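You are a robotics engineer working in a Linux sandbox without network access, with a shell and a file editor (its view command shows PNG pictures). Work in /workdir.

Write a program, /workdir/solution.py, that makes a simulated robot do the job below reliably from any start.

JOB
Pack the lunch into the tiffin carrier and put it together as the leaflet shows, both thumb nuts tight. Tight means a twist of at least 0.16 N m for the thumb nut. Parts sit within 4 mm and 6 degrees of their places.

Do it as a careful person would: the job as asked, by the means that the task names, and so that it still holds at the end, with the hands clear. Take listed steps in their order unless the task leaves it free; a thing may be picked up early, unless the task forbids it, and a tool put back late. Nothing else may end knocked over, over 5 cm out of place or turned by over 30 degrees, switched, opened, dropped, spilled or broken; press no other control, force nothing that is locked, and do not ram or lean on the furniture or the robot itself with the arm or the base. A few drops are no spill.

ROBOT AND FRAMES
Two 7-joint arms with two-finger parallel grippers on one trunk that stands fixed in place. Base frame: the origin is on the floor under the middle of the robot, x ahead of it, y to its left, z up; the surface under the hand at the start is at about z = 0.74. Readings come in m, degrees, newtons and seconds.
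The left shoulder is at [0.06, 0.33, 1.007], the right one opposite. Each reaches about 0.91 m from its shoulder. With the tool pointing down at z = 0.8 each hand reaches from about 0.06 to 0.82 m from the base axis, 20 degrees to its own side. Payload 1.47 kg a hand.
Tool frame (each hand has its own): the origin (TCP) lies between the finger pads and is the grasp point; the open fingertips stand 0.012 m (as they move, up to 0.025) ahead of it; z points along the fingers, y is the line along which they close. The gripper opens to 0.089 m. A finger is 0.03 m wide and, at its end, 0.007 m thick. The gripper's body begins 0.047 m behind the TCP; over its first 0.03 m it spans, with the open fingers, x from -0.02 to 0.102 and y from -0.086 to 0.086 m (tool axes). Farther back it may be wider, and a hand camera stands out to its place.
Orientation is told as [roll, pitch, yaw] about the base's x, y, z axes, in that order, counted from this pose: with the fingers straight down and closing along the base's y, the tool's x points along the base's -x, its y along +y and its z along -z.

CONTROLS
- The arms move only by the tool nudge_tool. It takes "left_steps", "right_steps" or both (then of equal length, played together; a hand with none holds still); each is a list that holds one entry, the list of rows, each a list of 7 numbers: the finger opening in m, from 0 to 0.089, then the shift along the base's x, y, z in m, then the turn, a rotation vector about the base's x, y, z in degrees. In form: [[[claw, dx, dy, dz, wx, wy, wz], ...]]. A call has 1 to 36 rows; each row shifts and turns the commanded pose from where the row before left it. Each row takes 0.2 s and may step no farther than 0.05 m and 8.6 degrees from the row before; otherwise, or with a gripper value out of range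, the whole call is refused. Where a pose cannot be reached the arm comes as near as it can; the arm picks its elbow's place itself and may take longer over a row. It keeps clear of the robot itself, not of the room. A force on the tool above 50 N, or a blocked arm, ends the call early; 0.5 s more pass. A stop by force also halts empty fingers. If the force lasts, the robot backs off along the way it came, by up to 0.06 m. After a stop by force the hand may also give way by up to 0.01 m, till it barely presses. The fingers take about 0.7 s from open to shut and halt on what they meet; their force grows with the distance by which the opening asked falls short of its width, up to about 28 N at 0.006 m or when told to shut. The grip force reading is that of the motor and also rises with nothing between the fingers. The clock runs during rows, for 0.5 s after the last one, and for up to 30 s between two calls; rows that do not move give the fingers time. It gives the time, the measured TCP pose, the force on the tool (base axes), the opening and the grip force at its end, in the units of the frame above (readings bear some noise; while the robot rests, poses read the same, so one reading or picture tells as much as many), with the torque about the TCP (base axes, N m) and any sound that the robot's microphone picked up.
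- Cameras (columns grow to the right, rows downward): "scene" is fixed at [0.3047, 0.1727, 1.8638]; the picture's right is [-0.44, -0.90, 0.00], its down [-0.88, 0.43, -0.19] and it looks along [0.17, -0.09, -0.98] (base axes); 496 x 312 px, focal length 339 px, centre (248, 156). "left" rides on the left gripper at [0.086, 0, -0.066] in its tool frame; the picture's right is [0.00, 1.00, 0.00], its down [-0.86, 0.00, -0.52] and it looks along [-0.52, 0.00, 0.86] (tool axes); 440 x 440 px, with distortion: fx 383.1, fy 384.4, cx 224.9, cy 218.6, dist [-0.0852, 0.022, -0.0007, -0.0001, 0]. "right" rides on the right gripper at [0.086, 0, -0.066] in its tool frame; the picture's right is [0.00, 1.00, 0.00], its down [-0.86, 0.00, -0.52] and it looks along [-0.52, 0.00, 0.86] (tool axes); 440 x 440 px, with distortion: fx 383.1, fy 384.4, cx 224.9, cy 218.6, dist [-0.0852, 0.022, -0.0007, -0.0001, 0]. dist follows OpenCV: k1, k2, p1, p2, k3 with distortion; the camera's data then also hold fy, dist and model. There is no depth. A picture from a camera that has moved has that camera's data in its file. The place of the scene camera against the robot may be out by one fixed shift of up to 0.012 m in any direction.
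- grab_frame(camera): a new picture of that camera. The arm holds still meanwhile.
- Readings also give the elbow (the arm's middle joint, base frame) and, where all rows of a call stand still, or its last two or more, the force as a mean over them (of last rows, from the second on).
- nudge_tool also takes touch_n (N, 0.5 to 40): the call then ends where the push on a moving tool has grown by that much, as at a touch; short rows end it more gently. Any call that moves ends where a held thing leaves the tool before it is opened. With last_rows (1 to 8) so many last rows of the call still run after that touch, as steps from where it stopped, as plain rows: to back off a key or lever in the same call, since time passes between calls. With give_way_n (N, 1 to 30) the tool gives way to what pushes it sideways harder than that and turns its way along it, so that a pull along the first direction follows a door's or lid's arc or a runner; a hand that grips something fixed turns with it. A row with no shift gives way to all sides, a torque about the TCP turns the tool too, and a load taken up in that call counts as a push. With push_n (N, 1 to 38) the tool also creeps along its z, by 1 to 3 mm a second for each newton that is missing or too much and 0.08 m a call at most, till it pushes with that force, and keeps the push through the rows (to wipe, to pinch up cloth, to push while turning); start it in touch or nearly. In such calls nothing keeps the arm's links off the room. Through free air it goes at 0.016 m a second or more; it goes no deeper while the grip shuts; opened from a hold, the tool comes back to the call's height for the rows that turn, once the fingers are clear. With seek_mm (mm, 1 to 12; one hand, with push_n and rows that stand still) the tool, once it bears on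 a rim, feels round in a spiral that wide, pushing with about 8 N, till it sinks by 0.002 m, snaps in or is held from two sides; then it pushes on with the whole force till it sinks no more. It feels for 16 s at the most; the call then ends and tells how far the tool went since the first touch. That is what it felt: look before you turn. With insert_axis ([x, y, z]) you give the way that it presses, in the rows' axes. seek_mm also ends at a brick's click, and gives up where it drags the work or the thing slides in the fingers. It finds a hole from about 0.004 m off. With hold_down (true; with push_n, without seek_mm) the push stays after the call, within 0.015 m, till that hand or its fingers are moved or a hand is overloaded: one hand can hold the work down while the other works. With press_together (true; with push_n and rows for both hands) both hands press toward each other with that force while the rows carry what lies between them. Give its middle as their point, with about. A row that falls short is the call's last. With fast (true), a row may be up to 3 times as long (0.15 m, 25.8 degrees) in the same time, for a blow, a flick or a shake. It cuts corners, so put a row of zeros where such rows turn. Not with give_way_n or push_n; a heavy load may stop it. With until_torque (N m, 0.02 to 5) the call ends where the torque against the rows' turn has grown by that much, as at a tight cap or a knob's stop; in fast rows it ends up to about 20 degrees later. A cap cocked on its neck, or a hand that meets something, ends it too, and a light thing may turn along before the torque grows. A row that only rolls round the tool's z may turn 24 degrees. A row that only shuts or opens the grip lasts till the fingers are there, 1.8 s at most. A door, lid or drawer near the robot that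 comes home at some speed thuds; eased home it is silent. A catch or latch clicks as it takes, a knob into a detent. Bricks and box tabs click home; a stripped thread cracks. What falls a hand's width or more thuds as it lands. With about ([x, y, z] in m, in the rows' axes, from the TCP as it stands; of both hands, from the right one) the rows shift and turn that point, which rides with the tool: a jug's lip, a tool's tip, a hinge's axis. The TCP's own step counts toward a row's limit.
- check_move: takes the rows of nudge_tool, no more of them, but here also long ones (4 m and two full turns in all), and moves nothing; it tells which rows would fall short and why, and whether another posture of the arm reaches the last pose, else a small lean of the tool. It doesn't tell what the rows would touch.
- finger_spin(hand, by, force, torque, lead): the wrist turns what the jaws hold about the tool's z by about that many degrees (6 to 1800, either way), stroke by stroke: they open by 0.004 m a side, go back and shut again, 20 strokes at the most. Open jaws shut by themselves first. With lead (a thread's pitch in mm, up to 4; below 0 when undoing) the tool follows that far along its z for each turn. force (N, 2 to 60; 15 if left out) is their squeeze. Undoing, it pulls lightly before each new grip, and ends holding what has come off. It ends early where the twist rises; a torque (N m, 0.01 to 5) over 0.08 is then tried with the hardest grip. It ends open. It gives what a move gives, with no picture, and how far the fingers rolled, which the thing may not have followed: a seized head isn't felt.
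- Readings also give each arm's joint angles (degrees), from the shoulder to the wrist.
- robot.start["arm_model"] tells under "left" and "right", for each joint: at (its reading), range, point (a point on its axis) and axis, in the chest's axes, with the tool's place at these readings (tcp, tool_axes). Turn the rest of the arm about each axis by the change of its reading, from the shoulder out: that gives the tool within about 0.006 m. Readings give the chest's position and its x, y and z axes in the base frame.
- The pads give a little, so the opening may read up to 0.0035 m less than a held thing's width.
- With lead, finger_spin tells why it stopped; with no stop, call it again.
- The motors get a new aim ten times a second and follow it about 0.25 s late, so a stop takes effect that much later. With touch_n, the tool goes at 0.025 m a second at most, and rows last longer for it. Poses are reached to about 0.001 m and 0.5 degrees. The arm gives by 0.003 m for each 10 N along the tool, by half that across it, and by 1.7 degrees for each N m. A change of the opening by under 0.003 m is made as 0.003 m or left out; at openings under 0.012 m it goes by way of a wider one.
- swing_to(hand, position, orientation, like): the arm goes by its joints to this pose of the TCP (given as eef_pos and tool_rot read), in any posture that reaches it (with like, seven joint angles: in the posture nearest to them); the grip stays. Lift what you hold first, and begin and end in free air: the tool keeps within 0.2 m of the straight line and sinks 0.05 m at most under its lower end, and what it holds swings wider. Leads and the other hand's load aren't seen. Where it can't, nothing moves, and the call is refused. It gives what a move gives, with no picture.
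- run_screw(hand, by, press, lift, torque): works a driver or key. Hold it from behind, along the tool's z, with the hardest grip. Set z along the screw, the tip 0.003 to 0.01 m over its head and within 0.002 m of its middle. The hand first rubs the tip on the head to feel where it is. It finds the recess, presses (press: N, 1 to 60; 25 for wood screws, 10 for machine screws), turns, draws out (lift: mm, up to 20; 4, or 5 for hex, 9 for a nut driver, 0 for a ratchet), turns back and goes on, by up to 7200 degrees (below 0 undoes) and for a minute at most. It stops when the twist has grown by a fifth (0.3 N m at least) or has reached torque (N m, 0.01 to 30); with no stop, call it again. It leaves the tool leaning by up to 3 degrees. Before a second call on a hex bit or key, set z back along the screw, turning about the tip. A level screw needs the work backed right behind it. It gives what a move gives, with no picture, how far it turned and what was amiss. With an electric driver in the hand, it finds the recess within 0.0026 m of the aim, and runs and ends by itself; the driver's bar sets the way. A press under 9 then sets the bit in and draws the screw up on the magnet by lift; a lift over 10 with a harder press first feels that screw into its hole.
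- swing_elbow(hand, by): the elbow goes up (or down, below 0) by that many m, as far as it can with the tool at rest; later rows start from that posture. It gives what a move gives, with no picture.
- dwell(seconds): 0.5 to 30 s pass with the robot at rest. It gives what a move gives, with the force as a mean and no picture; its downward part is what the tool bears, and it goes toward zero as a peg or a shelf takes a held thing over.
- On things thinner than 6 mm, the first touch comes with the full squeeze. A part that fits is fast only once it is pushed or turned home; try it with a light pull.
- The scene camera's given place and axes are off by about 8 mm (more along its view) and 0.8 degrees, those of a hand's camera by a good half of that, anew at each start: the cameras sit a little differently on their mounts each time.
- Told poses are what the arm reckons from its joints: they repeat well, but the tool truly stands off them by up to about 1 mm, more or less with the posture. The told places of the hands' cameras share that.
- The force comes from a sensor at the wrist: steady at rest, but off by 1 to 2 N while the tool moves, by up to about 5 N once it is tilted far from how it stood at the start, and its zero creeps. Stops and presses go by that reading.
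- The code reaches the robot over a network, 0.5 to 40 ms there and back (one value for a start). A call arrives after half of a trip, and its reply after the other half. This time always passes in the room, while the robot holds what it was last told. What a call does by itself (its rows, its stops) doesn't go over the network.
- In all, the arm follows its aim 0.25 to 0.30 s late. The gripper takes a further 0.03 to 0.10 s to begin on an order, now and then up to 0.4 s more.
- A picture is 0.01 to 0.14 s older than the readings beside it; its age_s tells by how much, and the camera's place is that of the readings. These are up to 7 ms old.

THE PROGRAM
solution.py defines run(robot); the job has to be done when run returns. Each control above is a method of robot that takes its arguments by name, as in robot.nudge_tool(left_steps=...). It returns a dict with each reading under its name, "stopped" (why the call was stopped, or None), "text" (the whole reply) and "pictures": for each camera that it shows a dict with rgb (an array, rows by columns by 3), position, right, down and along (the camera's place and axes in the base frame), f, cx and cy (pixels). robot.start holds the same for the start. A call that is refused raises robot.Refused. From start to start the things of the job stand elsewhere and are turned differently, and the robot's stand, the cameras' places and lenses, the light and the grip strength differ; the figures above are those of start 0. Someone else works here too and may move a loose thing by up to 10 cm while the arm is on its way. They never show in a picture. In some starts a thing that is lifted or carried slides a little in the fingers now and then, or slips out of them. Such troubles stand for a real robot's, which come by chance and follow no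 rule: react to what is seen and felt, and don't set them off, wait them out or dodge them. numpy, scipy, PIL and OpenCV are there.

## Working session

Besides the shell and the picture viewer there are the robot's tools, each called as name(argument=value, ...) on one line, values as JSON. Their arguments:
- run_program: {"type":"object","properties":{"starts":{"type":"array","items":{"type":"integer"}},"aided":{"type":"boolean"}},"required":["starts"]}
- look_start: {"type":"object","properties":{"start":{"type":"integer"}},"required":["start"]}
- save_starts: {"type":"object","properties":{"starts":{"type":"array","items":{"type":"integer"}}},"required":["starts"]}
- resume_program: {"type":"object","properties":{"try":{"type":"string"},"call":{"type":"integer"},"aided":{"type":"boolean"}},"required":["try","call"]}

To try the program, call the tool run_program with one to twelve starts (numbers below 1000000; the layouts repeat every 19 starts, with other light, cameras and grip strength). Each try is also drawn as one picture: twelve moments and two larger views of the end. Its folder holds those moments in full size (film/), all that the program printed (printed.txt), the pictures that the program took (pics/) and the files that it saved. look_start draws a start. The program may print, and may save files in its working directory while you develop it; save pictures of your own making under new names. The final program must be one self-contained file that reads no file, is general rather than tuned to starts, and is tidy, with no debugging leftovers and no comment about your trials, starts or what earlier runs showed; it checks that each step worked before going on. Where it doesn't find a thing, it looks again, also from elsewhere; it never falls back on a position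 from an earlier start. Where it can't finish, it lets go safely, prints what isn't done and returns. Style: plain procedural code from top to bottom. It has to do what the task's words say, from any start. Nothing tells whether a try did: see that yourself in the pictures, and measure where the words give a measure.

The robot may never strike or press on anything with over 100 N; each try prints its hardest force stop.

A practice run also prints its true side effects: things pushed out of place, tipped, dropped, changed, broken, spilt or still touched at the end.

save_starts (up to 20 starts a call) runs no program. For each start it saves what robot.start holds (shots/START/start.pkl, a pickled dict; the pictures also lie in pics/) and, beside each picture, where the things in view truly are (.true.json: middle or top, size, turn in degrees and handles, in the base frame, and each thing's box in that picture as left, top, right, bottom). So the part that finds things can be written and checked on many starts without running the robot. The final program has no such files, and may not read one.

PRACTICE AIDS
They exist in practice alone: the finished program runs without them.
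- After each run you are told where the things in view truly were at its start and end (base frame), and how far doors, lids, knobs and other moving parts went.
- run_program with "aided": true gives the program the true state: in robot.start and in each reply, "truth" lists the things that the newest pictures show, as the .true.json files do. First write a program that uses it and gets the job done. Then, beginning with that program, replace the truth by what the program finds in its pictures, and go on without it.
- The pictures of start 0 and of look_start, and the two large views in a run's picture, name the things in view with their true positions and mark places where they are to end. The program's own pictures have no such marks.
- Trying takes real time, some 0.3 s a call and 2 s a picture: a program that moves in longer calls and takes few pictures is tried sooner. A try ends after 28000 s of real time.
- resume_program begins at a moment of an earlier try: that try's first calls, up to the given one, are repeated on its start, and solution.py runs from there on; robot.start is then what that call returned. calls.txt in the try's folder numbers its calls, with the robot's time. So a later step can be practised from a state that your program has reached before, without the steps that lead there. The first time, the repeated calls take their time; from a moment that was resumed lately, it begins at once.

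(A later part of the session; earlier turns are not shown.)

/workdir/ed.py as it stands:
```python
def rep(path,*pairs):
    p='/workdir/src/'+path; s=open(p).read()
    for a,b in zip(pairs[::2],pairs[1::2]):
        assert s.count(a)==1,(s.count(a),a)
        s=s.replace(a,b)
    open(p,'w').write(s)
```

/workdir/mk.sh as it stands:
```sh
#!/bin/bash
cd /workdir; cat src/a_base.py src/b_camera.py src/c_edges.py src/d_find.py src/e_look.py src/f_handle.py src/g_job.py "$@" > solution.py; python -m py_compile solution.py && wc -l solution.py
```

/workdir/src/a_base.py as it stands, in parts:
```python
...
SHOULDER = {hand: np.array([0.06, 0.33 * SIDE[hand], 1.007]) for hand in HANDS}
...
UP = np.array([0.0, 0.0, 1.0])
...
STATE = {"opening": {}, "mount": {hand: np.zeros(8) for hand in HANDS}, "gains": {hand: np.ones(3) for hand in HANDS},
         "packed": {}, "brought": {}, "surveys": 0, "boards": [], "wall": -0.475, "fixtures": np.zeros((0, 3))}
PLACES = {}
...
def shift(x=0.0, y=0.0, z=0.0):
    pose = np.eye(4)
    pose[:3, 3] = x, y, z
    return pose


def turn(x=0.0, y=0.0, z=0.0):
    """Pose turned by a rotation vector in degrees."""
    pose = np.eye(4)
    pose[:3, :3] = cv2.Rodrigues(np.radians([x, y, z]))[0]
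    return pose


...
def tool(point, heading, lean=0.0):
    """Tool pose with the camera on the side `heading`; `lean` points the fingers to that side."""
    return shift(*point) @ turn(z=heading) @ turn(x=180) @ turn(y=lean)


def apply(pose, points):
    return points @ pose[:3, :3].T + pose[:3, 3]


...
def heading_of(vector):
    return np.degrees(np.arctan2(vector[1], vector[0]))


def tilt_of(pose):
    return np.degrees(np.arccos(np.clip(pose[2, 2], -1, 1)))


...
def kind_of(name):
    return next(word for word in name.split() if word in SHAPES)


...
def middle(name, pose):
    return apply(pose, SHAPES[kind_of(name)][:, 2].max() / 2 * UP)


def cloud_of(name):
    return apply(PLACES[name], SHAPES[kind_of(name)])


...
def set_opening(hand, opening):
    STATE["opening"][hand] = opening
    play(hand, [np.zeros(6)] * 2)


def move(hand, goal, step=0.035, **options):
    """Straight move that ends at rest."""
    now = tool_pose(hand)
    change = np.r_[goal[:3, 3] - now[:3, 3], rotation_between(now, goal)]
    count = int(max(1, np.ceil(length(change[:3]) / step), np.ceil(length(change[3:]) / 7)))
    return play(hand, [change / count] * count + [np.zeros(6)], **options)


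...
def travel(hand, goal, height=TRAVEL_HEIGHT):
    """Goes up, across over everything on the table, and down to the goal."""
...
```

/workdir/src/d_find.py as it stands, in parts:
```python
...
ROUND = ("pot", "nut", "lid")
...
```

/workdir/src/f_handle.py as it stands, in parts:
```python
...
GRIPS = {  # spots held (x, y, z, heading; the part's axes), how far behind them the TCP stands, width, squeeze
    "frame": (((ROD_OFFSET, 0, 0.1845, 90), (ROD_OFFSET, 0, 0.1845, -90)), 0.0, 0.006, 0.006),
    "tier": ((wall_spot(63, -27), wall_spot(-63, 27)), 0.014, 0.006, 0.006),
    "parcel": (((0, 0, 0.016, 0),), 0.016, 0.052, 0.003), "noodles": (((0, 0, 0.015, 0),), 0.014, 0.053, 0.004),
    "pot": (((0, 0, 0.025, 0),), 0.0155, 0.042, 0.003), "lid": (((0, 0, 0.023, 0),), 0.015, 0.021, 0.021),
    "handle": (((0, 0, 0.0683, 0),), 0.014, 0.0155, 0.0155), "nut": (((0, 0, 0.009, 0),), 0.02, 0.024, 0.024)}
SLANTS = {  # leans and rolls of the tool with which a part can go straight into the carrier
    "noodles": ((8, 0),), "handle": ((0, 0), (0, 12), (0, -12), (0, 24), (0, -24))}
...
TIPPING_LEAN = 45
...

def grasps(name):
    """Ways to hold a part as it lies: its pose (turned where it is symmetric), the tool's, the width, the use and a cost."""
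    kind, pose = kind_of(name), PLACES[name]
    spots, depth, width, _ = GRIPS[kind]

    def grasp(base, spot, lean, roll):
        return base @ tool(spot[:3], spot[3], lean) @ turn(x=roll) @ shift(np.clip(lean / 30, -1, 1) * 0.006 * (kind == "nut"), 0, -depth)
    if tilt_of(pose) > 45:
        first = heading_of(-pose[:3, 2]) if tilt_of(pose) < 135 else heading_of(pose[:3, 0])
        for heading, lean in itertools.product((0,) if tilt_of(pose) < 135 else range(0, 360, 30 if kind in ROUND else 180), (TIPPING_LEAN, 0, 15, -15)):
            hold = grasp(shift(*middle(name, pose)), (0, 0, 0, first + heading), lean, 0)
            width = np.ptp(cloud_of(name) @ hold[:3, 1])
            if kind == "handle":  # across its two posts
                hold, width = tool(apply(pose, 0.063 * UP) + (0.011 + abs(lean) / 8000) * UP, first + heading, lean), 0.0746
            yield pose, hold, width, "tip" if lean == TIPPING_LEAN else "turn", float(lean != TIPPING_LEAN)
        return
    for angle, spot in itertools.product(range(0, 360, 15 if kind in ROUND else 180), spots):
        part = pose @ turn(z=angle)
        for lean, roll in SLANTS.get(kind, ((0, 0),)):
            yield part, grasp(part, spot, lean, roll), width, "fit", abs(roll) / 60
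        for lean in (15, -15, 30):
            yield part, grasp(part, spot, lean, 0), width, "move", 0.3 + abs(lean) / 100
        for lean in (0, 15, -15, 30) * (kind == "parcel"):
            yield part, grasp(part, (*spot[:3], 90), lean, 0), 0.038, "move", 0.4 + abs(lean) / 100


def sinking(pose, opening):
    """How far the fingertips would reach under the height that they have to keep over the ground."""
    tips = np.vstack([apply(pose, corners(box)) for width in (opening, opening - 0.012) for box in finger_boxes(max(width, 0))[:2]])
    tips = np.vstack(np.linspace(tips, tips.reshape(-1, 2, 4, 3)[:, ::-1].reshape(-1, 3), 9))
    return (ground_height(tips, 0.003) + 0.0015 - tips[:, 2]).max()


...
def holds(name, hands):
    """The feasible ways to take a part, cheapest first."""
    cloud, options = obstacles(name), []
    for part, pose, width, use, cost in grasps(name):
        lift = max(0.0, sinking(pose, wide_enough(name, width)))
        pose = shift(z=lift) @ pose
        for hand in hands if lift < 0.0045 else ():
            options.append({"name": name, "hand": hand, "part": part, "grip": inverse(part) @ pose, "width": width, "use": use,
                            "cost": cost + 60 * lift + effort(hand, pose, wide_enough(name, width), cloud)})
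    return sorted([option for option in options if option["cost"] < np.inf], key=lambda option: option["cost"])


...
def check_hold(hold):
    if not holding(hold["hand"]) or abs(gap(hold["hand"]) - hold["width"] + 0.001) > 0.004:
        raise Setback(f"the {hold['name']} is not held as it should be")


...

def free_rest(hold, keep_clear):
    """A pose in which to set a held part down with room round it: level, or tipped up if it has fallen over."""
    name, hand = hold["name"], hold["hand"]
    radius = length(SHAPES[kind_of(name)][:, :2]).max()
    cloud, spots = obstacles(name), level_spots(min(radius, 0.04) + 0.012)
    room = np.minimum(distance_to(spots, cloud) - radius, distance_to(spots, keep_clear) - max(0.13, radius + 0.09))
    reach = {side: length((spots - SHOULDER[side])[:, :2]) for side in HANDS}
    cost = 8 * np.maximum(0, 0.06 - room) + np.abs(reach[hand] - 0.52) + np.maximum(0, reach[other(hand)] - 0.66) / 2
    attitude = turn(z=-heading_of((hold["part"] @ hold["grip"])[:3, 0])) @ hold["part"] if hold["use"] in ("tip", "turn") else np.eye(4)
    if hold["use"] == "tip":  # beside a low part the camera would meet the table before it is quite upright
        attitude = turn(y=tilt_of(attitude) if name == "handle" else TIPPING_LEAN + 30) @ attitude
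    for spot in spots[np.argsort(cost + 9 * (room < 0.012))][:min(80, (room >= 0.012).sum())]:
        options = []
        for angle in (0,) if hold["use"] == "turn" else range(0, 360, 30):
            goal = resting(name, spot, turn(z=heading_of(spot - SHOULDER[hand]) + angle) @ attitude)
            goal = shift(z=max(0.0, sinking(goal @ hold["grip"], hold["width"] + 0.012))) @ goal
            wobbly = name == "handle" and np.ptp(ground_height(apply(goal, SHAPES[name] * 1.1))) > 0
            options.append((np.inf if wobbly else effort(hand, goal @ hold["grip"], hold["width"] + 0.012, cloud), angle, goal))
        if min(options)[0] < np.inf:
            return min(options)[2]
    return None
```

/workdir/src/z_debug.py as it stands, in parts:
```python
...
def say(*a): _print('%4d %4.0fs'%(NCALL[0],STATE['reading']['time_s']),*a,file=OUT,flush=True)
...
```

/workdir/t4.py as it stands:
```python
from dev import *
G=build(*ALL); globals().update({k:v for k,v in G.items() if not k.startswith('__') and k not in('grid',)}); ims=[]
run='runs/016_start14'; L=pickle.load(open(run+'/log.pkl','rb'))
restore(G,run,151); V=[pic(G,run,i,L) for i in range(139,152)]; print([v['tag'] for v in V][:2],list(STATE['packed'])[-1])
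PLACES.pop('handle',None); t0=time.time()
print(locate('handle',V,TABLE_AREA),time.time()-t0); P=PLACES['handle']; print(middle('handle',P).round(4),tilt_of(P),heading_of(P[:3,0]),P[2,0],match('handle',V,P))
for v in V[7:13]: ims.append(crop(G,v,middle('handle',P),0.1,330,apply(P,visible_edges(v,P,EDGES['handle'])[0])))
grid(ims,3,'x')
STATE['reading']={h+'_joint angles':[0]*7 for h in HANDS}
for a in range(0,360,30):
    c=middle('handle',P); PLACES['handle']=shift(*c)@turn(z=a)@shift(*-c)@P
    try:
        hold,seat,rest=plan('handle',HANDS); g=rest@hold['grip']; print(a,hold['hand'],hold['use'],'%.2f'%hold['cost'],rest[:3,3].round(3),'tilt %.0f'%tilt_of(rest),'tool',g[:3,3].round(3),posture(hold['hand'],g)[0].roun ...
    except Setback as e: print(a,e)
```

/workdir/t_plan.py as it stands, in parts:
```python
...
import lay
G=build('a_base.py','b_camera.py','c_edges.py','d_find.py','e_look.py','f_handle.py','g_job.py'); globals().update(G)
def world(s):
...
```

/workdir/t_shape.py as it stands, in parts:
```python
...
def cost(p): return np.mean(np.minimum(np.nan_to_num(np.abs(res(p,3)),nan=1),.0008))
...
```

View /workdir/v/x.png

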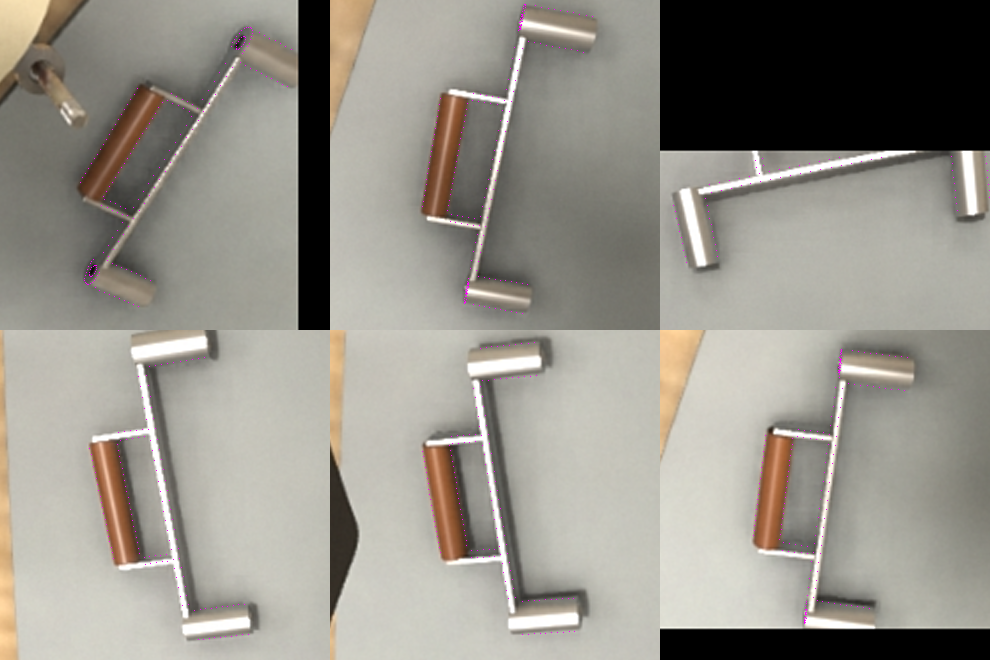

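```bash
cd /workdir && cat > /tmp/e.py <<'EOF'
import sys; sys.path.insert(0,'/workdir')
from ed import rep
s=open('/workdir/src/f_handle.py').read()
a=s.index('def grasps(name):'); b=s.index('def sinking(')
s=s[:a]+'''def grasp_at(name, base, spot, lean, roll=0):
    kind = kind_of(name)
    return base @ tool(spot[:3], spot[3], lean) @ turn(x=roll) @ shift(np.clip(lean / 30, -1, 1) * 0.006 * (kind == "nut"), 0, -GRIPS[kind][1])


def fallen_grasps(name):
    """Ways to hold a part that has fallen over: leaning, to tip it up, or from above, to turn it to a handier heading."""
    pose = PLACES[name]
    on_side = tilt_of(pose) < 135
    first = heading_of(-pose[:3, 2] if on_side else pose[:3, 0])
    for angle, lean in itertools.product(range(0, 360, 30 if kind_of(name) in ROUND and not on_side else 180), (TIPPING_LEAN, 0, 15, -15)):
        hold = grasp_at(name, shift(*middle(name, pose)), (0, 0, 0, first + angle), lean)
        width = np.ptp(cloud_of(name) @ hold[:3, 1])
        if name == "handle":  # across its two posts
            hold, width = tool(apply(pose, 0.063 * UP) + (0.011 + abs(lean) / 8000) * UP, first + angle, lean), 0.0746
        if width < 0.08 and not (lean == TIPPING_LEAN and on_side and angle):
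            yield pose, hold, width, "tip" if lean == TIPPING_LEAN else "turn", float(lean != TIPPING_LEAN)


def grasps(name):
    """Ways to hold a part as it stands: its pose (turned where it is symmetric), the tool's, the width, the use and a cost."""
    kind = kind_of(name)
    spots, _, width, _ = GRIPS[kind]
    for angle, spot in itertools.product(range(0, 360, 15 if kind in ROUND else 180), spots):
        part = PLACES[name] @ turn(z=angle)
        for lean, roll in SLANTS.get(kind, ((0, 0),)):
            yield part, grasp_at(name, part, spot, lean, roll), width, "fit", abs(roll) / 60
        for lean in (15, -15, 30):
            yield part, grasp_at(name, part, spot, lean), width, "move", 0.3 + abs(lean) / 100
        for lean in (0, 15, -15, 30) * (kind == "parcel"):
            yield part, grasp_at(name, part, (*spot[:3], 90), lean), 0.038, "move", 0.4 + abs(lean) / 100


'''+s[b:]
open('/workdir/src/f_handle.py','w').write(s)
rep('f_handle.py','cost in grasps(name):','cost in (grasps if tilt_of(PLACES[name]) < 45 else fallen_grasps)(name):',
'''def free_rest(hold, keep_clear):''','''def rest_attitude(hold):
    """How a held part is to be set down: level; a fallen one with its foot along x, and tipped up if it is held for that."""
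    part = hold["part"]
    if hold["use"] in ("fit", "move"):
        return np.eye(4)
    attitude = turn(z=-heading_of(-part[:3, 2] if tilt_of(part) < 135 else (part @ hold["grip"])[:3, 0])) @ part
    tipping = tilt_of(part) if hold["name"] == "handle" else TIPPING_LEAN + 30  # beside a low part the camera would meet the table
    return turn(y=tipping * (hold["use"] == "tip")) @ attitude


def free_rest(hold, keep_clear):''',
'''    attitude = turn(z=-heading_of((hold["part"] @ hold["grip"])[:3, 0])) @ hold["part"] if hold["use"] in ("tip", "turn") else np.eye(4)
    if hold["use"] == "tip":  # beside a low part the camera would meet the table before it is quite upright
        attitude = turn(y=tilt_of(attitude) if name == "handle" else TIPPING_LEAN + 30) @ attitude
''','''    attitude = rest_attitude(hold)
''','for angle in (0,) if hold["use"] == "turn" else','for angle in (0, 30, -30) if hold["use"] == "turn" else')
EOF
python /tmp/e.py; python t4.py | tail -12 | cut -c1-60; cat > src/z_drops.py <<'EOF'

# ======== practice: drop some parts on purpose
_take=take; DROPS={}
def take(hold,views):
    if not DROPS:
        rng=np.random.default_rng(int(STATE['robot'].start['left_eef_pos'][0]*1e4))
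        for n in ['handle','nut 1']+list(rng.choice(['parcel 1','parcel 2'],1))+list(rng.choice(['red pot','blue pot','nut 2','lid','pink tier','noodles'],2,replace=False)):
            DROPS[str(n)]=(0,0) if n in('lid','pink tier','noodles') else [(60,0),(0,60)][n=='handle' or rng.random()<.4]
    r=_take(hold,views); n,h=hold['name'],hold['hand']
    if r and DROPS.get(n):
        lean,roll=DROPS[n]; DROPS[n]=None; p=hold['part'][:3,3]
        if lean or roll: travel(h,tool((p[0],p[1],0.87),heading_of(p-SHOULDER[h]),lean*.75)@turn(x=roll*.75))
        else: move(h,shift(z=0.15)@hold['part']@hold['grip'])
        set_opening(h,0.089); say('DROP',n,lean,roll); check_hold(hold)
    return r
EOF
python t_plan.py 0 2>&1 | tail -22 | cut -c1-150; ./mk.sh src/z_debug.py src/z_drops.py
```

```text
0 right turn 1.09 [ 0.629 -0.263  0.764] tilt 94 tool [ 0.57
30 right turn 1.07 [ 0.632 -0.225  0.764] tilt 94 tool [ 0.5
60 right tip 0.09 [ 0.56  -0.238  0.75 ] tilt 0 tool [ 0.571
90 right turn 1.01 [ 0.632 -0.225  0.764] tilt 94 tool [ 0.5
120 right tip 0.08 [ 0.56  -0.238  0.75 ] tilt 0 tool [ 0.57
150 right tip 0.12 [ 0.56  -0.238  0.75 ] tilt 0 tool [ 0.57
180 right tip 0.17 [ 0.56  -0.238  0.75 ] tilt 0 tool [ 0.57
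210 right tip 0.20 [ 0.56  -0.238  0.75 ] tilt 0 tool [ 0.57
240 right turn 1.04 [ 0.629 -0.263  0.764] tilt 94 tool [ 0.
270 right turn 1.00 [ 0.629 -0.263  0.764] tilt 94 tool [ 0.
300 right turn 1.03 [ 0.629 -0.263  0.764] tilt 94 tool [ 0.
330 right turn 1.08 [ 0.629 -0.263  0.764] tilt 94 tool [ 0.
0 3s [0.56 0.03 0.74] 102 dL0.58 dR0.62: Flf gr:L p1:R p2:L yr:L rt:R bt:R pr:L ns:R ld:R he:R n1:R(move)R n2:R
2 4s [0.51 0.05 0.74] 108 dL0.53 dR0.59: Frf gr:L p1:L p2:R yr:L rt:R bt:R pr:L ns:R ld:R he:R n1:R(move)R n2:R(move)R
4 4s [0.54 0.08 0.74] 119 dL0.54 dR0.64: <parcel 2 l> <nut 2 r> Flf gr:L p1:R(move)R p2:R yr:L rt:R(turn)R(tip)R bt:R pr:L ns:R ld:R he:R n1:L(move)L 
6 3s [0.54 0.03 0.74] 102 dL0.57 dR0.61: <parcel 2 l> Flf gr:L p1:R p2:L yr:L rt:R bt:R pr:L ns:R ld:R he:R n1:R n2:R(turn)R(tip)R
8 5s [0.46 0.15 0.74] 125 dL0.44 dR0.62: Flf gr:L p1:R p2:R(move)R yr:L rt:L bt:L pr:L ns:R(move)L ld:R he:R n1:R(move)R n2:R(move)R
10 3s [0.56 0.08 0.74] 119 dL0.56 dR0.65: Frf gr:L p1:L p2:L yr:L rt:R(move)R bt:L pr:L ns:L ld:R he:R n1:L n2:L
12 4s [ 0.53 -0.05  0.75] 74 dL0.60 dR0.55: <red pot l> <noodles l> Flf gr:L p1:L p2:R yr:L rt:L bt:R pr:L ns:L ld:R he:R n1:L n2:L(move)L
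14 3s [0.56 0.01 0.74] -91 stay dL0.60 dR0.61: gr:L p1:R p2:R yr:L rt:R(move)R bt:R pr:L ns:R ld:R he:R n1:R n2:L
16 3s [0.53 0.   0.74] 91 dL0.57 dR0.57: <parcel 2 l> Flf gr:L p1:R p2:R(move)R yr:L rt:R bt:L pr:L ns:R ld:R he:R n1:R n2:R
18 4s [ 0.54 -0.05  0.75] 74 dL0.61 dR0.56: <noodles l> Flf gr:L p1:L p2:R yr:L rt:R bt:L pr:L ns:L ld:R he:R n1:R n2:L(move)L
1700 solution.py
```

run_program(starts=[2,4,6,11,12,15], aided=true)

```text
start 2: the program ran to its end; ended at 760 s after 563 calls; force stops 0; side effects: none; picture: runs/023_start2/film.png
truly, at the start (base frame, m): tiffin frame middle [0.525, 0.02, 0.838], turned -90.0 degrees; green tier middle [0.407, 0.385, 0.776], turned 177.0 degrees; yellow tier middle [0.402, 0.211, 0.776], turned -12.0 degrees; pink tier middle [0.582, 0.298, 0.776], turned 87.0 degrees; sticky rice parcel middle [0.348, 0.024, 0.754], turned 145.0 degrees; dressing pot middle [0.423, -0.057, 0.755], turned -12.0 degrees; sticky rice parcel middle [0.321, -0.078, 0.754], turned -155.0 degrees; peanut pot middle [0.377, -0.425, 0.761], turned -178.0 degrees; noodle salad helping middle [0.47, -0.165, 0.765], turned 90.0 degrees; tiffin lid middle [0.51, -0.33, 0.764], turned 90.0 degrees; carrying handle middle [0.615, -0.23, 0.788], turned 90.0 degrees; thumb nut middle [0.55, -0.095, 0.747], turned 106.0 degrees; thumb nut middle [0.467, -0.43, 0.747], turned -23.0 degrees; lunch board middle [0.49, -0.26, 0.745], turned -90.0 degrees; tier board middle [0.483, 0.303, 0.745], turned -93.0 degrees; tiffin leaflet middle [0.787, -0.016, 0.873], turned -92.0 degrees
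truly, at the end (base frame, m): tiffin frame middle [0.513, 0.05, 0.838], turned -72.0 degrees; green tier middle [0.513, 0.049, 0.771], turned 108.0 degrees; yellow tier middle [0.402, 0.211, 0.776], turned -12.0 degrees; pink tier middle [0.582, 0.298, 0.776], turned 87.0 degrees; sticky rice parcel middle [0.348, 0.024, 0.754], turned 145.0 degrees; dressing pot middle [0.423, -0.057, 0.755], turned -12.0 degrees; sticky rice parcel middle [0.34, -0.056, 0.754], turned -137.0 degrees; peanut pot middle [0.377, -0.425, 0.761], turned -178.0 degrees; noodle salad helping middle [0.47, -0.165, 0.765], turned 90.0 degrees; tiffin lid middle [0.51, -0.33, 0.764], turned 90.0 degrees; carrying handle middle [0.615, -0.23, 0.788], turned 90.0 degrees; thumb nut middle [0.55, -0.095, 0.747], turned 106.0 degrees; thumb nut middle [0.467, -0.43, 0.747], turned -23.0 degrees; tier board middle [0.483, 0.303, 0.745], turned -93.0 degrees; lunch board middle [0.49, -0.26, 0.745], turned -90.0 degrees
273 Setback: the parcel 1 is not held as it should be.
353 Setback: the parcel 1 is not held as it should be.
465 Setback: the parcel 1 is not held as it should be.
513 Setback: there is no way to take the parcel 1.
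558 Setback: there is no way to take the parcel 1.
558 Not done (gave up after 5 attempts): parcel 1, parcel 2, yellow tier, red pot, blue pot, pink tier, noodles, l

start 4: the program ran to its end; ended at 1563 s after 1190 calls; force stops 0; side effects: none; picture: runs/023_start4/film.png
truly, at the start (base frame, m): tiffin frame middle [0.642, 0.112, 0.838], turned -113.0 degrees; green tier middle [0.541, 0.513, 0.776], turned -111.0 degrees; yellow tier middle [0.557, 0.33, 0.776], turned -176.0 degrees; pink tier middle [0.737, 0.346, 0.776], turned 86.0 degrees; sticky rice parcel middle [0.692, -0.049, 0.764], turned 89.0 degrees; dressing pot middle [0.462, -0.209, 0.76], turned -87.0 degrees; sticky rice parcel middle [0.486, 0.13, 0.754], turned -77.0 degrees; peanut pot middle [0.613, -0.344, 0.755], turned -136.0 degrees; noodle salad helping middle [0.62, -0.065, 0.765], turned 90.0 degrees; tiffin lid middle [0.66, -0.23, 0.764], turned 90.0 degrees; carrying handle middle [0.765, -0.13, 0.788], turned 90.0 degrees; thumb nut middle [0.83, 0.029, 0.747], turned 123.0 degrees; thumb nut middle [0.478, 0.045, 0.747], turned -87.0 degrees; tier board middle [0.632, 0.412, 0.745], turned -86.0 degrees; lunch board middle [0.64, -0.16, 0.745], turned -90.0 degrees
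truly, at the end (base frame, m): tiffin frame middle [0.545, 0.083, 0.838], turned -61.0 degrees; green tier middle [0.545, 0.082, 0.771], turned 119.0 degrees; yellow tier middle [0.545, 0.084, 0.819], turned 119.0 degrees; pink tier middle [0.737, 0.346, 0.776], turned 86.0 degrees; dressing pot middle [0.567, 0.07, 0.815], turned 46.0 degrees; peanut pot middle [0.613, -0.344, 0.755], turned -136.0 degrees; noodle salad helping middle [0.62, -0.065, 0.765], turned 90.0 degrees; tiffin lid middle [0.66, -0.23, 0.764], turned 90.0 degrees; carrying handle middle [0.765, -0.13, 0.788], turned 90.0 degrees; thumb nut middle [0.83, 0.029, 0.747], turned 123.0 degrees; thumb nut middle [0.576, -0.431, 0.747], turned -39.0 degrees; tier board middle [0.632, 0.412, 0.745], turned -86.0 degrees
196 Setback: the nut 2 is not held as it should be.
268 Setback: the nut 2 is still in the way.
341 Setback: the nut 2 is not held as it should be.
580 Setback: the parcel 1 is not held as it should be.
899 Setback: the right hand met something on its way down.
983 Setback: the right arm did not arrive: stopped (right hand): the held 
1052 Setback: there is no way to take the red pot.
1128 Setback: the fingers met something at the red pot.
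1185 Setback: there is no way to take the red pot.
1185 Not done (gave up after 5 attempts): red pot, blue pot, pink tier, noodles, lid, handle, nut 1, nut 2, tighten

start 6: the program ran to its end; ended at 930 s after 707 calls; force stops 0; side effects: none; picture: runs/023_start6/film.png
truly, at the start (base frame, m): tiffin frame middle [0.673, 0.101, 0.838], turned -78.0 degrees; green tier middle [0.558, 0.462, 0.776], turned 179.0 degrees; yellow tier middle [0.554, 0.308, 0.776], turned 179.0 degrees; pink tier middle [0.761, 0.47, 0.776], turned 154.0 degrees; sticky rice parcel middle [0.543, -0.412, 0.754], turned -5.0 degrees; dressing pot middle [0.694, -0.131, 0.765], turned 109.0 degrees; sticky rice parcel middle [0.466, 0.094, 0.754], turned 152.0 degrees; peanut pot middle [0.63, -0.385, 0.755], turned -99.0 degrees; noodle salad helping middle [0.62, -0.115, 0.765], turned 90.0 degrees; tiffin lid middle [0.66, -0.28, 0.764], turned 90.0 degrees; carrying handle middle [0.765, -0.18, 0.788], turned 90.0 degrees; thumb nut middle [0.458, -0.148, 0.747], turned -156.0 degrees; thumb nut middle [0.477, -0.349, 0.752], turned 88.0 degrees; lunch board middle [0.64, -0.21, 0.745], turned -90.0 degrees; tier board middle [0.636, 0.383, 0.745], turned -91.0 degrees
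truly, at the end (base frame, m): tiffin frame middle [0.536, 0.034, 0.838], turned -83.0 degrees; green tier middle [0.537, 0.033, 0.771], turned 97.0 degrees; yellow tier middle [0.554, 0.308, 0.776], turned 179.0 degrees; pink tier middle [0.761, 0.47, 0.776], turned 154.0 degrees; sticky rice parcel middle [0.561, -0.479, 0.754], turned -17.0 degrees; dressing pot middle [0.694, -0.131, 0.765], turned 109.0 degrees; sticky rice parcel middle [0.737, 0.29, 0.764], turned 177.0 degrees; peanut pot middle [0.63, -0.385, 0.755], turned -99.0 degrees; noodle salad helping middle [0.62, -0.115, 0.765], turned 90.0 degrees; tiffin lid middle [0.66, -0.28, 0.764], turned 90.0 degrees; carrying handle middle [0.765, -0.18, 0.788], turned 90.0 degrees; thumb nut middle [0.458, -0.148, 0.747], turned -156.0 degrees; thumb nut middle [0.477, -0.349, 0.752], turned 88.0 degrees; tier board middle [0.636, 0.383, 0.745], turned -91.0 degrees
316 Setback: the right arm did not arrive: stopped (right hand): the arm w
437 Setback: the parcel 1 is not held as it should be.
517 Setback: the parcel 1 is not held as it should be.
597 Setback: the parcel 1 is not held as it should be.
699 Setback: the parcel 1 is not held as it should be.
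699 Not done (gave up after 5 attempts): parcel 1, parcel 2, yellow tier, red pot, blue pot, pink tier, noodles, l

start 11: the program ran to its end; ended at 1702 s after 1312 calls; force stops 0; side effects: tier pink was dropped, not set down; lunch noodles was dropped, not set down; picture: runs/023_start11/film.png
truly, at the start (base frame, m): tiffin frame middle [0.662, 0.07, 0.838], turned 7.0 degrees; green tier middle [0.491, 0.379, 0.776], turned 78.0 degrees; yellow tier middle [0.448, 0.122, 0.771], turned -95.0 degrees; pink tier middle [0.753, 0.38, 0.776], turned 64.0 degrees; sticky rice parcel middle [0.426, -0.067, 0.754], turned -126.0 degrees; dressing pot middle [0.496, -0.122, 0.765], turned 166.0 degrees; sticky rice parcel middle [0.464, -0.401, 0.764], turned 94.0 degrees; peanut pot middle [0.423, -0.308, 0.76], turned -177.0 degrees; noodle salad helping middle [0.601, -0.204, 0.765], turned -25.0 degrees; tiffin lid middle [0.6, -0.339, 0.764], turned 178.0 degrees; carrying handle middle [0.715, -0.23, 0.788], turned 90.0 degrees; thumb nut middle [0.793, -0.192, 0.747], turned -6.0 degrees; thumb nut middle [0.416, -0.216, 0.747], turned 147.0 degrees; lunch board middle [0.59, -0.26, 0.745], turned -90.0 degrees
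truly, at the end (base frame, m): tiffin frame middle [0.544, 0.001, 0.838], turned 91.0 degrees; green tier middle [0.543, 0.0, 0.771], turned 91.0 degrees; yellow tier middle [0.544, 0.001, 0.819], turned -89.0 degrees; thumb nut middle [0.416, -0.216, 0.747], turned 147.0 degrees; tier board middle [0.597, 0.327, 0.745], turned -89.0 degrees
334 Setback: the parcel 2 is not held as it should be.
414 Setback: the parcel 2 is not held as it should be.
847 Setback: the pink tier is not held as it should be.
995 Setback: the noodles is not held as it should be.
1072 Setback: the noodles is not held as it should be.
1149 Setback: the noodles is not held as it should be.
1227 Setback: the noodles is not held as it should be.
1304 Setback: the noodles is not held as it should be.
1304 Not done (gave up after 5 attempts): noodles, lid, handle, nut 1, nut 2, tightening the nuts

start 12: the program ran to its end; ended at 3598 s after 2506 calls; force stops 0; side effects: none; picture: runs/023_start12/film.png
truly, at the start (base frame, m): tiffin frame middle [0.625, 0.17, 0.838], turned -90.0 degrees; green tier middle [0.504, 0.527, 0.776], turned 179.0 degrees; yellow tier middle [0.448, 0.25, 0.771], turned -91.0 degrees; pink tier middle [0.682, 0.446, 0.776], turned 89.0 degrees; sticky rice parcel middle [0.42, -0.143, 0.76], turned 94.0 degrees; dressing pot middle [0.485, -0.052, 0.765], turned 104.0 degrees; sticky rice parcel middle [0.519, 0.096, 0.754], turned -81.0 degrees; peanut pot middle [0.407, -0.235, 0.755], turned -101.0 degrees; noodle salad helping middle [0.57, -0.015, 0.765], turned 90.0 degrees; tiffin lid middle [0.593, -0.2, 0.764], turned 73.0 degrees; carrying handle middle [0.715, -0.08, 0.788], turned 90.0 degrees; thumb nut middle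 [0.728, 0.235, 0.747], turned 124.0 degrees; thumb nut middle [0.727, 0.076, 0.747], turned -152.0 degrees; lunch board middle [0.59, -0.11, 0.745], turned -90.0 degrees; tier board middle [0.582, 0.448, 0.745], turned -91.0 degrees
truly, at the end (base frame, m): tiffin frame middle [0.519, -0.033, 0.848], turned -100.0 degrees; green tier middle [0.518, -0.032, 0.781], turned 80.0 degrees; yellow tier middle [0.519, -0.032, 0.829], turned -100.0 degrees; pink tier middle [0.519, -0.032, 0.877], turned -100.0 degrees; tiffin lid middle [0.519, -0.033, 0.911], turned 77.0 degrees; carrying handle middle [0.519, -0.032, 0.931], turned 80.0 degrees; thumb nut middle [0.505, -0.109, 0.94], turned 12.0 degrees; thumb nut middle [0.533, 0.043, 0.94], turned 179.0 degrees; tier board middle [0.582, 0.448, 0.745], turned -91.0 degrees
196 Setback: the noodles is still in the way.
269 Setback: the noodles is still in the way.
342 Setback: the noodles is still in the way.
430 Setback: the noodles is not held as it should be.
720 Setback: the parcel 2 is not held as it should be.
1304 Setback: the noodles could not be taken in a useful way.
1367 Setback: the noodles is not where it was.
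1525 Setback: the noodles does not sit at its place.
1673 Setback: swing_to was refused: it found no way there; nothing moved.
1838 Setback: the nut 1 is not held as it should be.
2056 Setback: the nut 2 is not held as it should be.
2103 Setback: there is no way to take the nut 2.
2500 The carrier is packed and both nuts are tight.

start 15: the program ran to its end; ended at 1232 s after 971 calls; force stops 0; side effects: none; picture: runs/023_start15/film.png
truly, at the start (base frame, m): tiffin frame middle [0.502, 0.142, 0.838], turned 86.0 degrees; green tier middle [0.32, 0.508, 0.776], turned -157.0 degrees; yellow tier middle [0.308, 0.134, 0.766], turned 91.0 degrees; pink tier middle [0.638, 0.45, 0.774], turned 48.0 degrees; sticky rice parcel middle [0.339, -0.288, 0.764], turned 107.0 degrees; dressing pot middle [0.258, -0.023, 0.755], turned 9.0 degrees; sticky rice parcel middle [0.62, -0.094, 0.754], turned 175.0 degrees; peanut pot middle [0.262, -0.237, 0.755], turned -93.0 degrees; noodle salad helping middle [0.416, -0.109, 0.765], turned -89.0 degrees; tiffin lid middle [0.46, -0.23, 0.764], turned 90.0 degrees; carrying handle middle [0.565, -0.13, 0.788], turned 90.0 degrees; thumb nut middle [0.544, 0.272, 0.757], turned -55.0 degrees; thumb nut middle [0.441, 0.014, 0.747], turned 36.0 degrees; lunch board middle [0.44, -0.16, 0.745], turned -90.0 degrees; tier board middle [0.45, 0.4, 0.745], turned -90.0 degrees
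truly, at the end (base frame, m): tiffin frame middle [0.48, 0.132, 0.838], turned 125.0 degrees; green tier middle [0.48, 0.131, 0.771], turned 124.0 degrees; yellow tier middle [0.479, 0.132, 0.819], turned 125.0 degrees; pink tier middle [0.638, 0.45, 0.774], turned 48.0 degrees; dressing pot middle [0.496, 0.11, 0.815], turned 14.0 degrees; noodle salad helping middle [0.416, -0.109, 0.765], turned -89.0 degrees; tiffin lid middle [0.46, -0.23, 0.764], turned 90.0 degrees; carrying handle middle [0.565, -0.13, 0.788], turned 90.0 degrees; thumb nut middle [0.544, 0.272, 0.757], turned -55.0 degrees; thumb nut middle [0.441, 0.014, 0.747], turned 36.0 degrees; tier board middle [0.45, 0.4, 0.745], turned -90.0 degrees
389 Setback: the parcel 2 is not held as it should be.
722 Setback: the blue pot is not held as it should be.
786 Setback: the blue pot is not where it was.
846 Setback: the blue pot is not where it was.
906 Setback: the blue pot is not where it was.
966 Setback: the blue pot is not where it was.
966 Not done (gave up after 5 attempts): blue pot, pink tier, noodles, lid, handle, nut 1, nut 2, tightening the n
```

```bash
cd /workdir && cat > lg.sh <<'EOF'
#!/bin/bash
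# lg.sh RUN FROM TO : compact log between two calls
awk -v a=$2 -v b=$3 '$1>=a && $1<=b' /workdir/runs/$1/dbg.txt | grep -v " carrier \| seen \|  wall\|== inst" | sed -E 's/^ *([0-9]+) +[0-9]+s +/\1 /; s/ +/ /g; s/\[ /[/g; s/stopped in //; s/; the commanded.*//; s/ \[[-0-9., ]*\] \[[-0-9., ]*\]$//' | cut -c1-140
EOF
chmod +x lg.sh; for s in "2 250 560" "6 290 700" "11 300 480" "11 960 1160"; do echo "-- $s"; ./lg.sh 023_start$s; done
```

```text
-- 2 250 560
254 look right parcel 1 at [0.321 -0.078 0.754] err [-0.3 0.1 0. ] y-1.1 t0/0
270 take right parcel 1 fit True c0.09 at [0.32 -0.078 0.754] err [-1.2 0.1 0. ] y0.5 t0/0 gap 0.0504 4.4
273 DROP parcel 1 60 0
273 ** Setback: the parcel 1 is not held as it should be.
321 survey parcel 1 [-3. 1. 2.] 15 0
321 survey parcel 2 [-2. 0. -1.] 91 0
336 look right parcel 1 at [0.339 -0.058 0.755] err [-2. 1.5 1.2] y53.8 t82/0
353 ** Setback: the parcel 1 is not held as it should be.
401 survey parcel 1 [-1. -1. 6.] 20 0
401 survey parcel 2 [1. -0. 10.] 91 0
416 look right parcel 1 at [0.342 -0.062 0.754] err [1.8 -4.5 -0.3] y-5.5 t89/0
432 look left parcel 1 at [0.339 -0.057 0.758] err [-1.4 -0.3 4.1] y61.9 t96/0
448 look right parcel 1 at [0.338 -0.056 0.755] err [-2.4 1.3 0.7] y52.3 t81/0
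465 ** Setback: the parcel 1 is not held as it should be.
513 survey parcel 1 [-1. -1. 2.] 88 0
513 ** Setback: there is no way to take the parcel 1.
558 survey parcel 1 [-2. 0. -2.] 91 0
558 ** Setback: there is no way to take the parcel 1.
558 ** Not done (gave up after 5 attempts): parcel 1, parcel 2, yellow tier, red pot, blue pot, pink tier, noodles, lid, handle, nut 1, nut 
-- 6 290 700
295 look right parcel 1 at [0.543 -0.412 0.754] err [0. 0.4 0. ] y-0.9 t0/0
315 take right parcel 1 fit True c0.00 at [0.542 -0.412 0.754] err [-0.6 0.4 0. ] y-1.1 t0/0 gap 0.0508 3.5
316 stop swing_to stopped (right hand): the arm was blocked
316 ** Setback: the right arm did not arrive: stopped (right hand): the arm was blocked
321 held 54 moved [-0. 0. 0.] [0. -0. -0.] m0.00 [-0.2 -0.1 0.2] y0.4 t0/0
331 lower 25.0 left 0.5 z 0.7727
338 put parcel 1 [0.56 -0.478 0.74 ]
383 survey nut 2 [-4. -0. -1.] 89 90
398 look right parcel 1 at [0.561 -0.48 0.758] err [0.2 -1. 3.7] y65.6 t95/0
402 take right parcel 1 turn False c1.02 at [0.561 -0.48 0.758] err [0.2 -1. 3.7] y65.6 t95/0 gap 0.0884 0.1
420 look right parcel 1 at [0.561 -0.48 0.758] err [0.2 -0.9 4.4] y63.1 t95/0
437 ** Setback: the parcel 1 is not held as it should be.
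485 survey nut 2 [318. 789. 14.] 88 0
500 look right parcel 1 at [0.561 -0.48 0.758] err [0.2 -0.9 4.1] y60.5 t96/0
517 ** Setback: the parcel 1 is not held as it should be.
580 look right parcel 1 at [0.561 -0.48 0.758] err [-0.4 -1.3 4.1] y-71.4 t87/0
597 ** Setback: the parcel 1 is not held as it should be.
645 survey nut 2 [-4. -0. -1.] 89 90
660 look right parcel 1 at [0.561 -0.48 0.758] err [0.2 -1. 3.8] y66.3 t95/0
664 take right parcel 1 turn False c1.02 at [0.561 -0.48 0.758] err [0.2 -1. 3.8] y66.3 t95/0 gap 0.0888 0.1
682 look right parcel 1 at [0.561 -0.48 0.759] err [0.3 -0.8 4.9] y65.7 t95/0
699 ** Setback: the parcel 1 is not held as it should be.
699 ** Not done (gave up after 5 attempts): parcel 1, parcel 2, yellow tier, red pot, blue pot, pink tier, noodles, lid, handle, nut 1, nut 
-- 11 300 480
311 look right parcel 2 at [0.426 -0.067 0.754] err [-0.5 0.1 0. ] y1.6 t0/0
331 take right parcel 2 fit True c0.19 at [0.425 -0.067 0.754] err [-0.7 0. 0. ] y1.0 t0/0 gap 0.0504 5.8
334 DROP parcel 2 60 0
334 ** Setback: the parcel 2 is not held as it should be.
397 look right parcel 2 at [0.45 -0.053 0.754] err [0.7 -1.8 -0.2] y-26.1 t81/0
414 ** Setback: the parcel 2 is not held as it should be.
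477 look right parcel 2 at [0.452 -0.053 0.757] err [2.3 -2.4 3.3] y1.8 t82/0
-- 11 960 1160
975 look right noodles at [0.602 -0.203 0.765] err [1.3 0.9 0. ] y-3.1 t0/0
993 stop nudge_tool row 3 (right hand): the held thing left the tool
995 ** Setback: the noodles is not held as it should be.
1055 look right noodles at [0.601 -0.202 0.765] err [0.4 -0.2 0. ] y0.0 t0/0
1072 ** Setback: the noodles is not held as it should be.
1135 look right noodles at [0.602 -0.202 0.765] err [-0.4 0.3 0. ] y-0.6 t0/0
1149 ** Setback: the noodles is not held as it should be.
```

```bash
cd /workdir && for s in "12 120 440" "12 1180 1700" "12 2040 2510" "4 170 400" "4 860 1190"; do echo "-- $s"; ./lg.sh 023_start$s | grep -v "survey\|stop finger"; done | awk '{k=$2$3$4$5$6$7} {c[k]++} c[k]<=3 || /\*\*|spin|lower|--/' | cut -c1-125
```

```text
-- 12 120 440
128 look left red pot at [0.485 -0.052 0.766] err [0. 0.5 0.5] y0.0 t0/0
148 take left red pot fit True c0.00 at [0.485 -0.052 0.766] err [0.1 0.3 0.5] y0.0 t0/0 gap 0.0416 3.7
152 held 32 moved [0. 0. 0.] [0. -0. 0.] m0.00 [-0.6 -0.1 -0.6] y0.0 t0/0
162 lower 28.0 left 3.3 z 0.791
169 put red pot [0.56 0.354 0.75 ]
175 look left noodles at [0.571 -0.016 0.765] err [1.4 -0.7 0. ] y-2.9 t0/0
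182 look right noodles at [0.571 -0.016 0.765] err [1.2 -0.8 0. ] y1.1 t0/0
189 look left noodles at [0.571 -0.015 0.765] err [1.3 -0.2 0. ] y-2.4 t0/0
196 look right noodles at [0.571 -0.016 0.765] err [0.9 -0.9 0. ] y1.2 t0/0
196 ** Setback: the noodles is still in the way.
248 look left noodles at [0.571 -0.015 0.765] err [1.2 -0.5 0. ] y-3.1 t0/0
255 look right noodles at [0.572 -0.015 0.765] err [1.7 -0.3 0. ] y1.2 t0/0
262 look left noodles at [0.571 -0.015 0.765] err [1.3 -0.3 0. ] y-2.5 t0/0
269 look right noodles at [0.572 -0.016 0.765] err [1.6 -0.6 0. ] y2.4 t0/0
269 ** Setback: the noodles is still in the way.
328 look right noodles at [0.571 -0.016 0.765] err [1.3 -0.6 0. ] y2.6 t0/0
342 look right noodles at [0.571 -0.015 0.765] err [1.5 -0.4 0. ] y2.6 t0/0
342 ** Setback: the noodles is still in the way.
394 look left noodles at [0.571 -0.016 0.765] err [1. -0.5 0. ] y-3.5 t0/0
428 take left noodles fit True c0.07 at [0.572 -0.016 0.765] err [1.7 -0.6 0. ] y-2.7 t0/0 gap 0.0504 3.1
430 DROP noodles 0 0
430 ** Setback: the noodles is not held as it should be.
-- 12 1180 1700
1190 look right noodles at [0.584 -0.361 0.755] err [8.3 3.9 0. ] y-16.0 t0/0
1194 take right noodles fit False c0.03 at [0.584 -0.361 0.755] err [8.3 3.9 0. ] y-16.0 t0/0 gap 0.0888 0.2
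1212 look right noodles at [0.585 -0.361 0.755] err [8.8 3.9 0. ] y-15.8 t0/0
1216 take right noodles fit False c0.03 at [0.585 -0.361 0.755] err [8.8 3.9 0. ] y-15.8 t0/0 gap 0.0888 0.0
1234 look right noodles at [0.585 -0.361 0.755] err [8.6 3.7 0. ] y-16.2 t0/0
1238 take right noodles fit False c0.03 at [0.585 -0.361 0.755] err [8.6 3.7 0. ] y-16.2 t0/0 gap 0.0888 0.0
1256 look right noodles at [0.584 -0.361 0.755] err [8.3 4. 0. ] y-15.2 t0/0
1278 look right noodles at [0.584 -0.361 0.755] err [8.2 3.9 0. ] y-15.8 t0/0
1304 ** Setback: the noodles could not be taken in a useful way.
1367 ** Setback: the noodles is not where it was.
1459 take right noodles fit False c0.02 at [0.584 -0.361 0.755] err [7.6 4.3 0. ] y-13.3 t0/0 gap 0.0888 0.2
1477 look right noodles at [0.583 -0.361 0.755] err [6.6 4.2 0. ] y-11.7 t0/0
1497 take right noodles fit True c0.02 at [0.581 -0.362 0.755] err [5.3 3.4 0. ] y-11.9 t0/0 gap 0.052 6.4
1500 held 320 moved [0. 0. -0.] [-0. 0. 0.] m0.00 [0.7 3.1 0.7] y-11.3 t0/0
1510 lower 63.2 left 0.4 z 0.8868
1525 confirm noodles m0.64 fit [-2.4 0.5 0. ] 10 t0 seat [0.6 2.1 0. ] y-11.2 t0/0
1525 ** Setback: the noodles does not sit at its place.
1579 confirm noodles m0.57 fit [-1.8 1.2 0. ] 9 t0 seat [0.8 2. 0. ] y-11.3 t0/0
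1594 look right lid at [0.593 -0.2 0.764] err [0.3 -0.5 0.5] y0.0 t0/0
1610 take right lid fit True c0.00 at [0.593 -0.2 0.764] err [0.2 -0.4 0.5] y0.0 t0/0 gap 0.0208 22.3
1613 held 346 moved [0.3 0.3 -0.8] [0. 0.7 0. ] m0.94 [0.2 -0.3 -0.2] y0.0 t1/0
1624 lower 22.8 left 2.7 z 0.9358
1638 confirm lid m0.93 fit [0.2 -0.4 0.3] -0 t0 seat [-0.3 0.3 0.5] y0.0 t0/0
1653 look right handle at [0.716 -0.081 0.788] err [0.7 -0.7 0. ] y-0.1 t0/0
1673 take right handle fit True c0.29 at [0.716 -0.081 0.788] err [0.6 -0.9 0. ] y-0.1 t0/0 gap 0.0157 22.7
1673 refused swing_to {'hand': 'right', 'position': [0.673490349884665, -0.09685304793154055, 1.0], 'orientation': [-45.0, 0.
1673 ** Setback: swing_to was refused: it found no way there; nothing moved.
1677 held 356 moved [-0.2 -1.6 -0.4] [-1.3 0.1 0.5] m0.93 [-0.2 -0.9 -0.8] y0.8 t1/0
1683 lower 28.0 left 2.4 z 0.8225
1690 put handle [0.576 -0.318 0.74 ]
-- 12 2040 2510
2053 take left nut 2 fit True c0.08 at [0.728 0.235 0.747] err [-0.1 0.3 0. ] y0.0 t0/0 gap 0.0237 21.2
2056 DROP nut 2 60 0
2056 ** Setback: the nut 2 is not held as it should be.
2103 ** Setback: there is no way to take the nut 2.
2164 look left nut 2 at [0.791 0.231 0.747] y0 t0
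2184 take left nut 2 move True c0.54 at [0.791 0.23 0.747] y-15 t0 gap 0.024 21.8
2188 held 454 moved [0.9 0.4 -2.2] [-0.2 -1.6 -0. ] m0.68 [0.6 0.1 -1.8] y0.0 t2/180
2194 lower 28.0 left 0.9 z 0.7695
2201 put nut 2 [0.544 0.162 0.74 ]
2216 look left nut 2 at [0.544 0.163 0.747] err [-0.1 0.7 0.3] y0.0 t179/180
2230 take left nut 2 tip True c0.29 at [0.544 0.162 0.748] err [0.3 0.4 1. ] y0.0 t179/180 gap 0.0232 22.0
2234 held 461 moved [0. -0. -0.] [-0. 0. 0.] m0.14 [0.3 -0.1 0.9] y0.0 t104/105
2244 lower 28.0 left 2.1 z 0.7702
2251 put nut 2 [0.556 0.165 0.757]
2267 look right nut 2 at [0.553 0.164 0.753] err [1.2 -0.2 0.9] y0.0 t90/90
2283 look left nut 2 at [0.552 0.164 0.752] err [0.3 0.4 -0.1] y0.0 t89/90
2303 take left nut 2 tip True c0.08 at [0.554 0.164 0.754] err [1.7 0.2 2.1] y0.0 t91/90 gap 0.0232 22.1
2307 held 473 moved [0. 0. 0.] [-0. 0. -0.] m0.50 [1.1 0.1 1.1] y0.0 t13/13
2317 lower 28.0 left 2.4 z 0.7701
2324 put nut 2 [0.547 0.161 0.749]
2339 look left nut 2 at [0.547 0.161 0.747] err [-0.2 0.2 0. ] y0.0 t0/0
2359 take left nut 2 fit True c0.00 at [0.547 0.161 0.747] err [-0.2 0.2 0. ] y0.0 t0/0 gap 0.0237 21.9
2362 held 480 moved [0.9 -0.1 1.5] [-0.1 -0.5 0. ] m0.89 [0.8 -0.2 1.5] y0.0 t1/1
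2362 rod [-0.6 -0.3] m0.83
2370 lower 10.5 left -0.4 z 0.969
2371 lower 4.5 left 4.5 z 0.969
2381 spin 0.06 1080.0 7 [0.5187, -0.11, 0.9676]
2382 spin 0.06 900.0 6 [0.5186, -0.1093, 0.9662]
2383 spin 0.06 184.0 4 [0.5191, -0.1094, 0.966]
2395 confirm nut 2 m0.88 fit [-0.3 -0.4 0.6] 1 t0 seat [0.3 0.5 0. ] y0.0 t0/0
2395 == tighten('nut 1',)
2417 spin 0.21 423.0 10 [0.5316, 0.0433, 0.9615]
2421 == tighten('nut 2',)
2442 spin 0.21 17.0 2 [0.5192, -0.1105, 0.9618]
2446 == tighten('nut 1',)
2469 spin 0.21 11.0 2 [0.5324, 0.0432, 0.9627]
2473 == tighten('nut 2',)
2496 spin 0.21 1.0 2 [0.5049, -0.1087, 0.9619]
2505 == end 5592 s real, 243 s cpu
-- 4 170 400
176 look right nut 2 at [0.478 0.045 0.747] err [0.3 0. 0. ] y0.0 t0/0
194 stop nudge_tool row 3 (right hand): the held thing left the tool
196 ** Setback: the nut 2 is not held as it should be.
247 look right nut 2 at [0.503 0.069 0.747] y30 t178
254 look left nut 2 at [0.503 0.07 0.743] y0 t1
261 look right nut 2 at [0.503 0.069 0.747] y30 t178
268 look left nut 2 at [0.503 0.07 0.743] y0 t1
268 ** Setback: the nut 2 is still in the way.
318 look right nut 2 at [0.503 0.069 0.747] y30 t179
338 take right nut 2 turn True c1.01 at [0.503 0.069 0.747] y30 t178 gap 0.024 21.8
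341 DROP nut 2 60 0
341 ** Setback: the nut 2 is not held as it should be.
395 look right nut 2 at [0.526 0.088 0.744] err [0.8 -0.1 -3.5] y0.0 t1/180
-- 4 860 1190
865 confirm yellow tier m0.84 fit [-0.5 0.9 -0.2] -0 t0 seat [-0.9 -1. 0. ] y0.0 t0/0
881 look right red pot at [0.462 -0.209 0.76 ] err [0.3 -0.2 0.1] y0.0 t81/82
897 take right red pot turn True c1.02 at [0.462 -0.209 0.76 ] err [0.2 0.1 -0.3] y0.0 t81/82 gap 0.0413 4.0
899 stop nudge_tool row 5 (right hand): the held thing left the tool
899 ** Setback: the right hand met something on its way down.
962 look right red pot at [0.54 -0.128 0.766] err [0.2 -0.5 0.5] y0.0 t0/0
982 take right red pot fit True c0.01 at [0.54 -0.128 0.766] err [0.4 -0.4 0.5] y0.0 t0/0 gap 0.0415 4.0
983 stop swing_to stopped (right hand): the held thing left the tool
983 ** Setback: the right arm did not arrive: stopped (right hand): the held thing left the tool
1037 confirm red pot m0.15 fit [-4.2 -0.6 0.3] -0 t6 seat [-35.6 37.2 0.5] y0.0 t0/0
1052 look right red pot at [0.567 0.07 0.814] err [-0.1 0.5 -0.7] y0.0 t2/0
1052 ** Setback: there is no way to take the red pot.
1106 confirm red pot m0.14 fit [-4.4 0.8 -0.7] -0 t3 seat [-35.7 37.4 0.5] y0.0 t0/0
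1121 look right red pot at [0.567 0.071 0.816] err [-0.2 0.5 0.5] y0.0 t0/0
1128 ** Setback: the fingers met something at the red pot.
1185 confirm red pot m0.13 fit [-3.8 0.3 1.1] 0 t4 seat [-35.5 37.3 0.5] y0.0 t0/0
1185 ** Setback: there is no way to take the red pot.
1185 ** Not done (gave up after 5 attempts): red pot, blue pot, pink tier, noodles, lid, handle, nut 1, nut 2, tightening the
1190 == end 2079 s real, 190 s cpu
```

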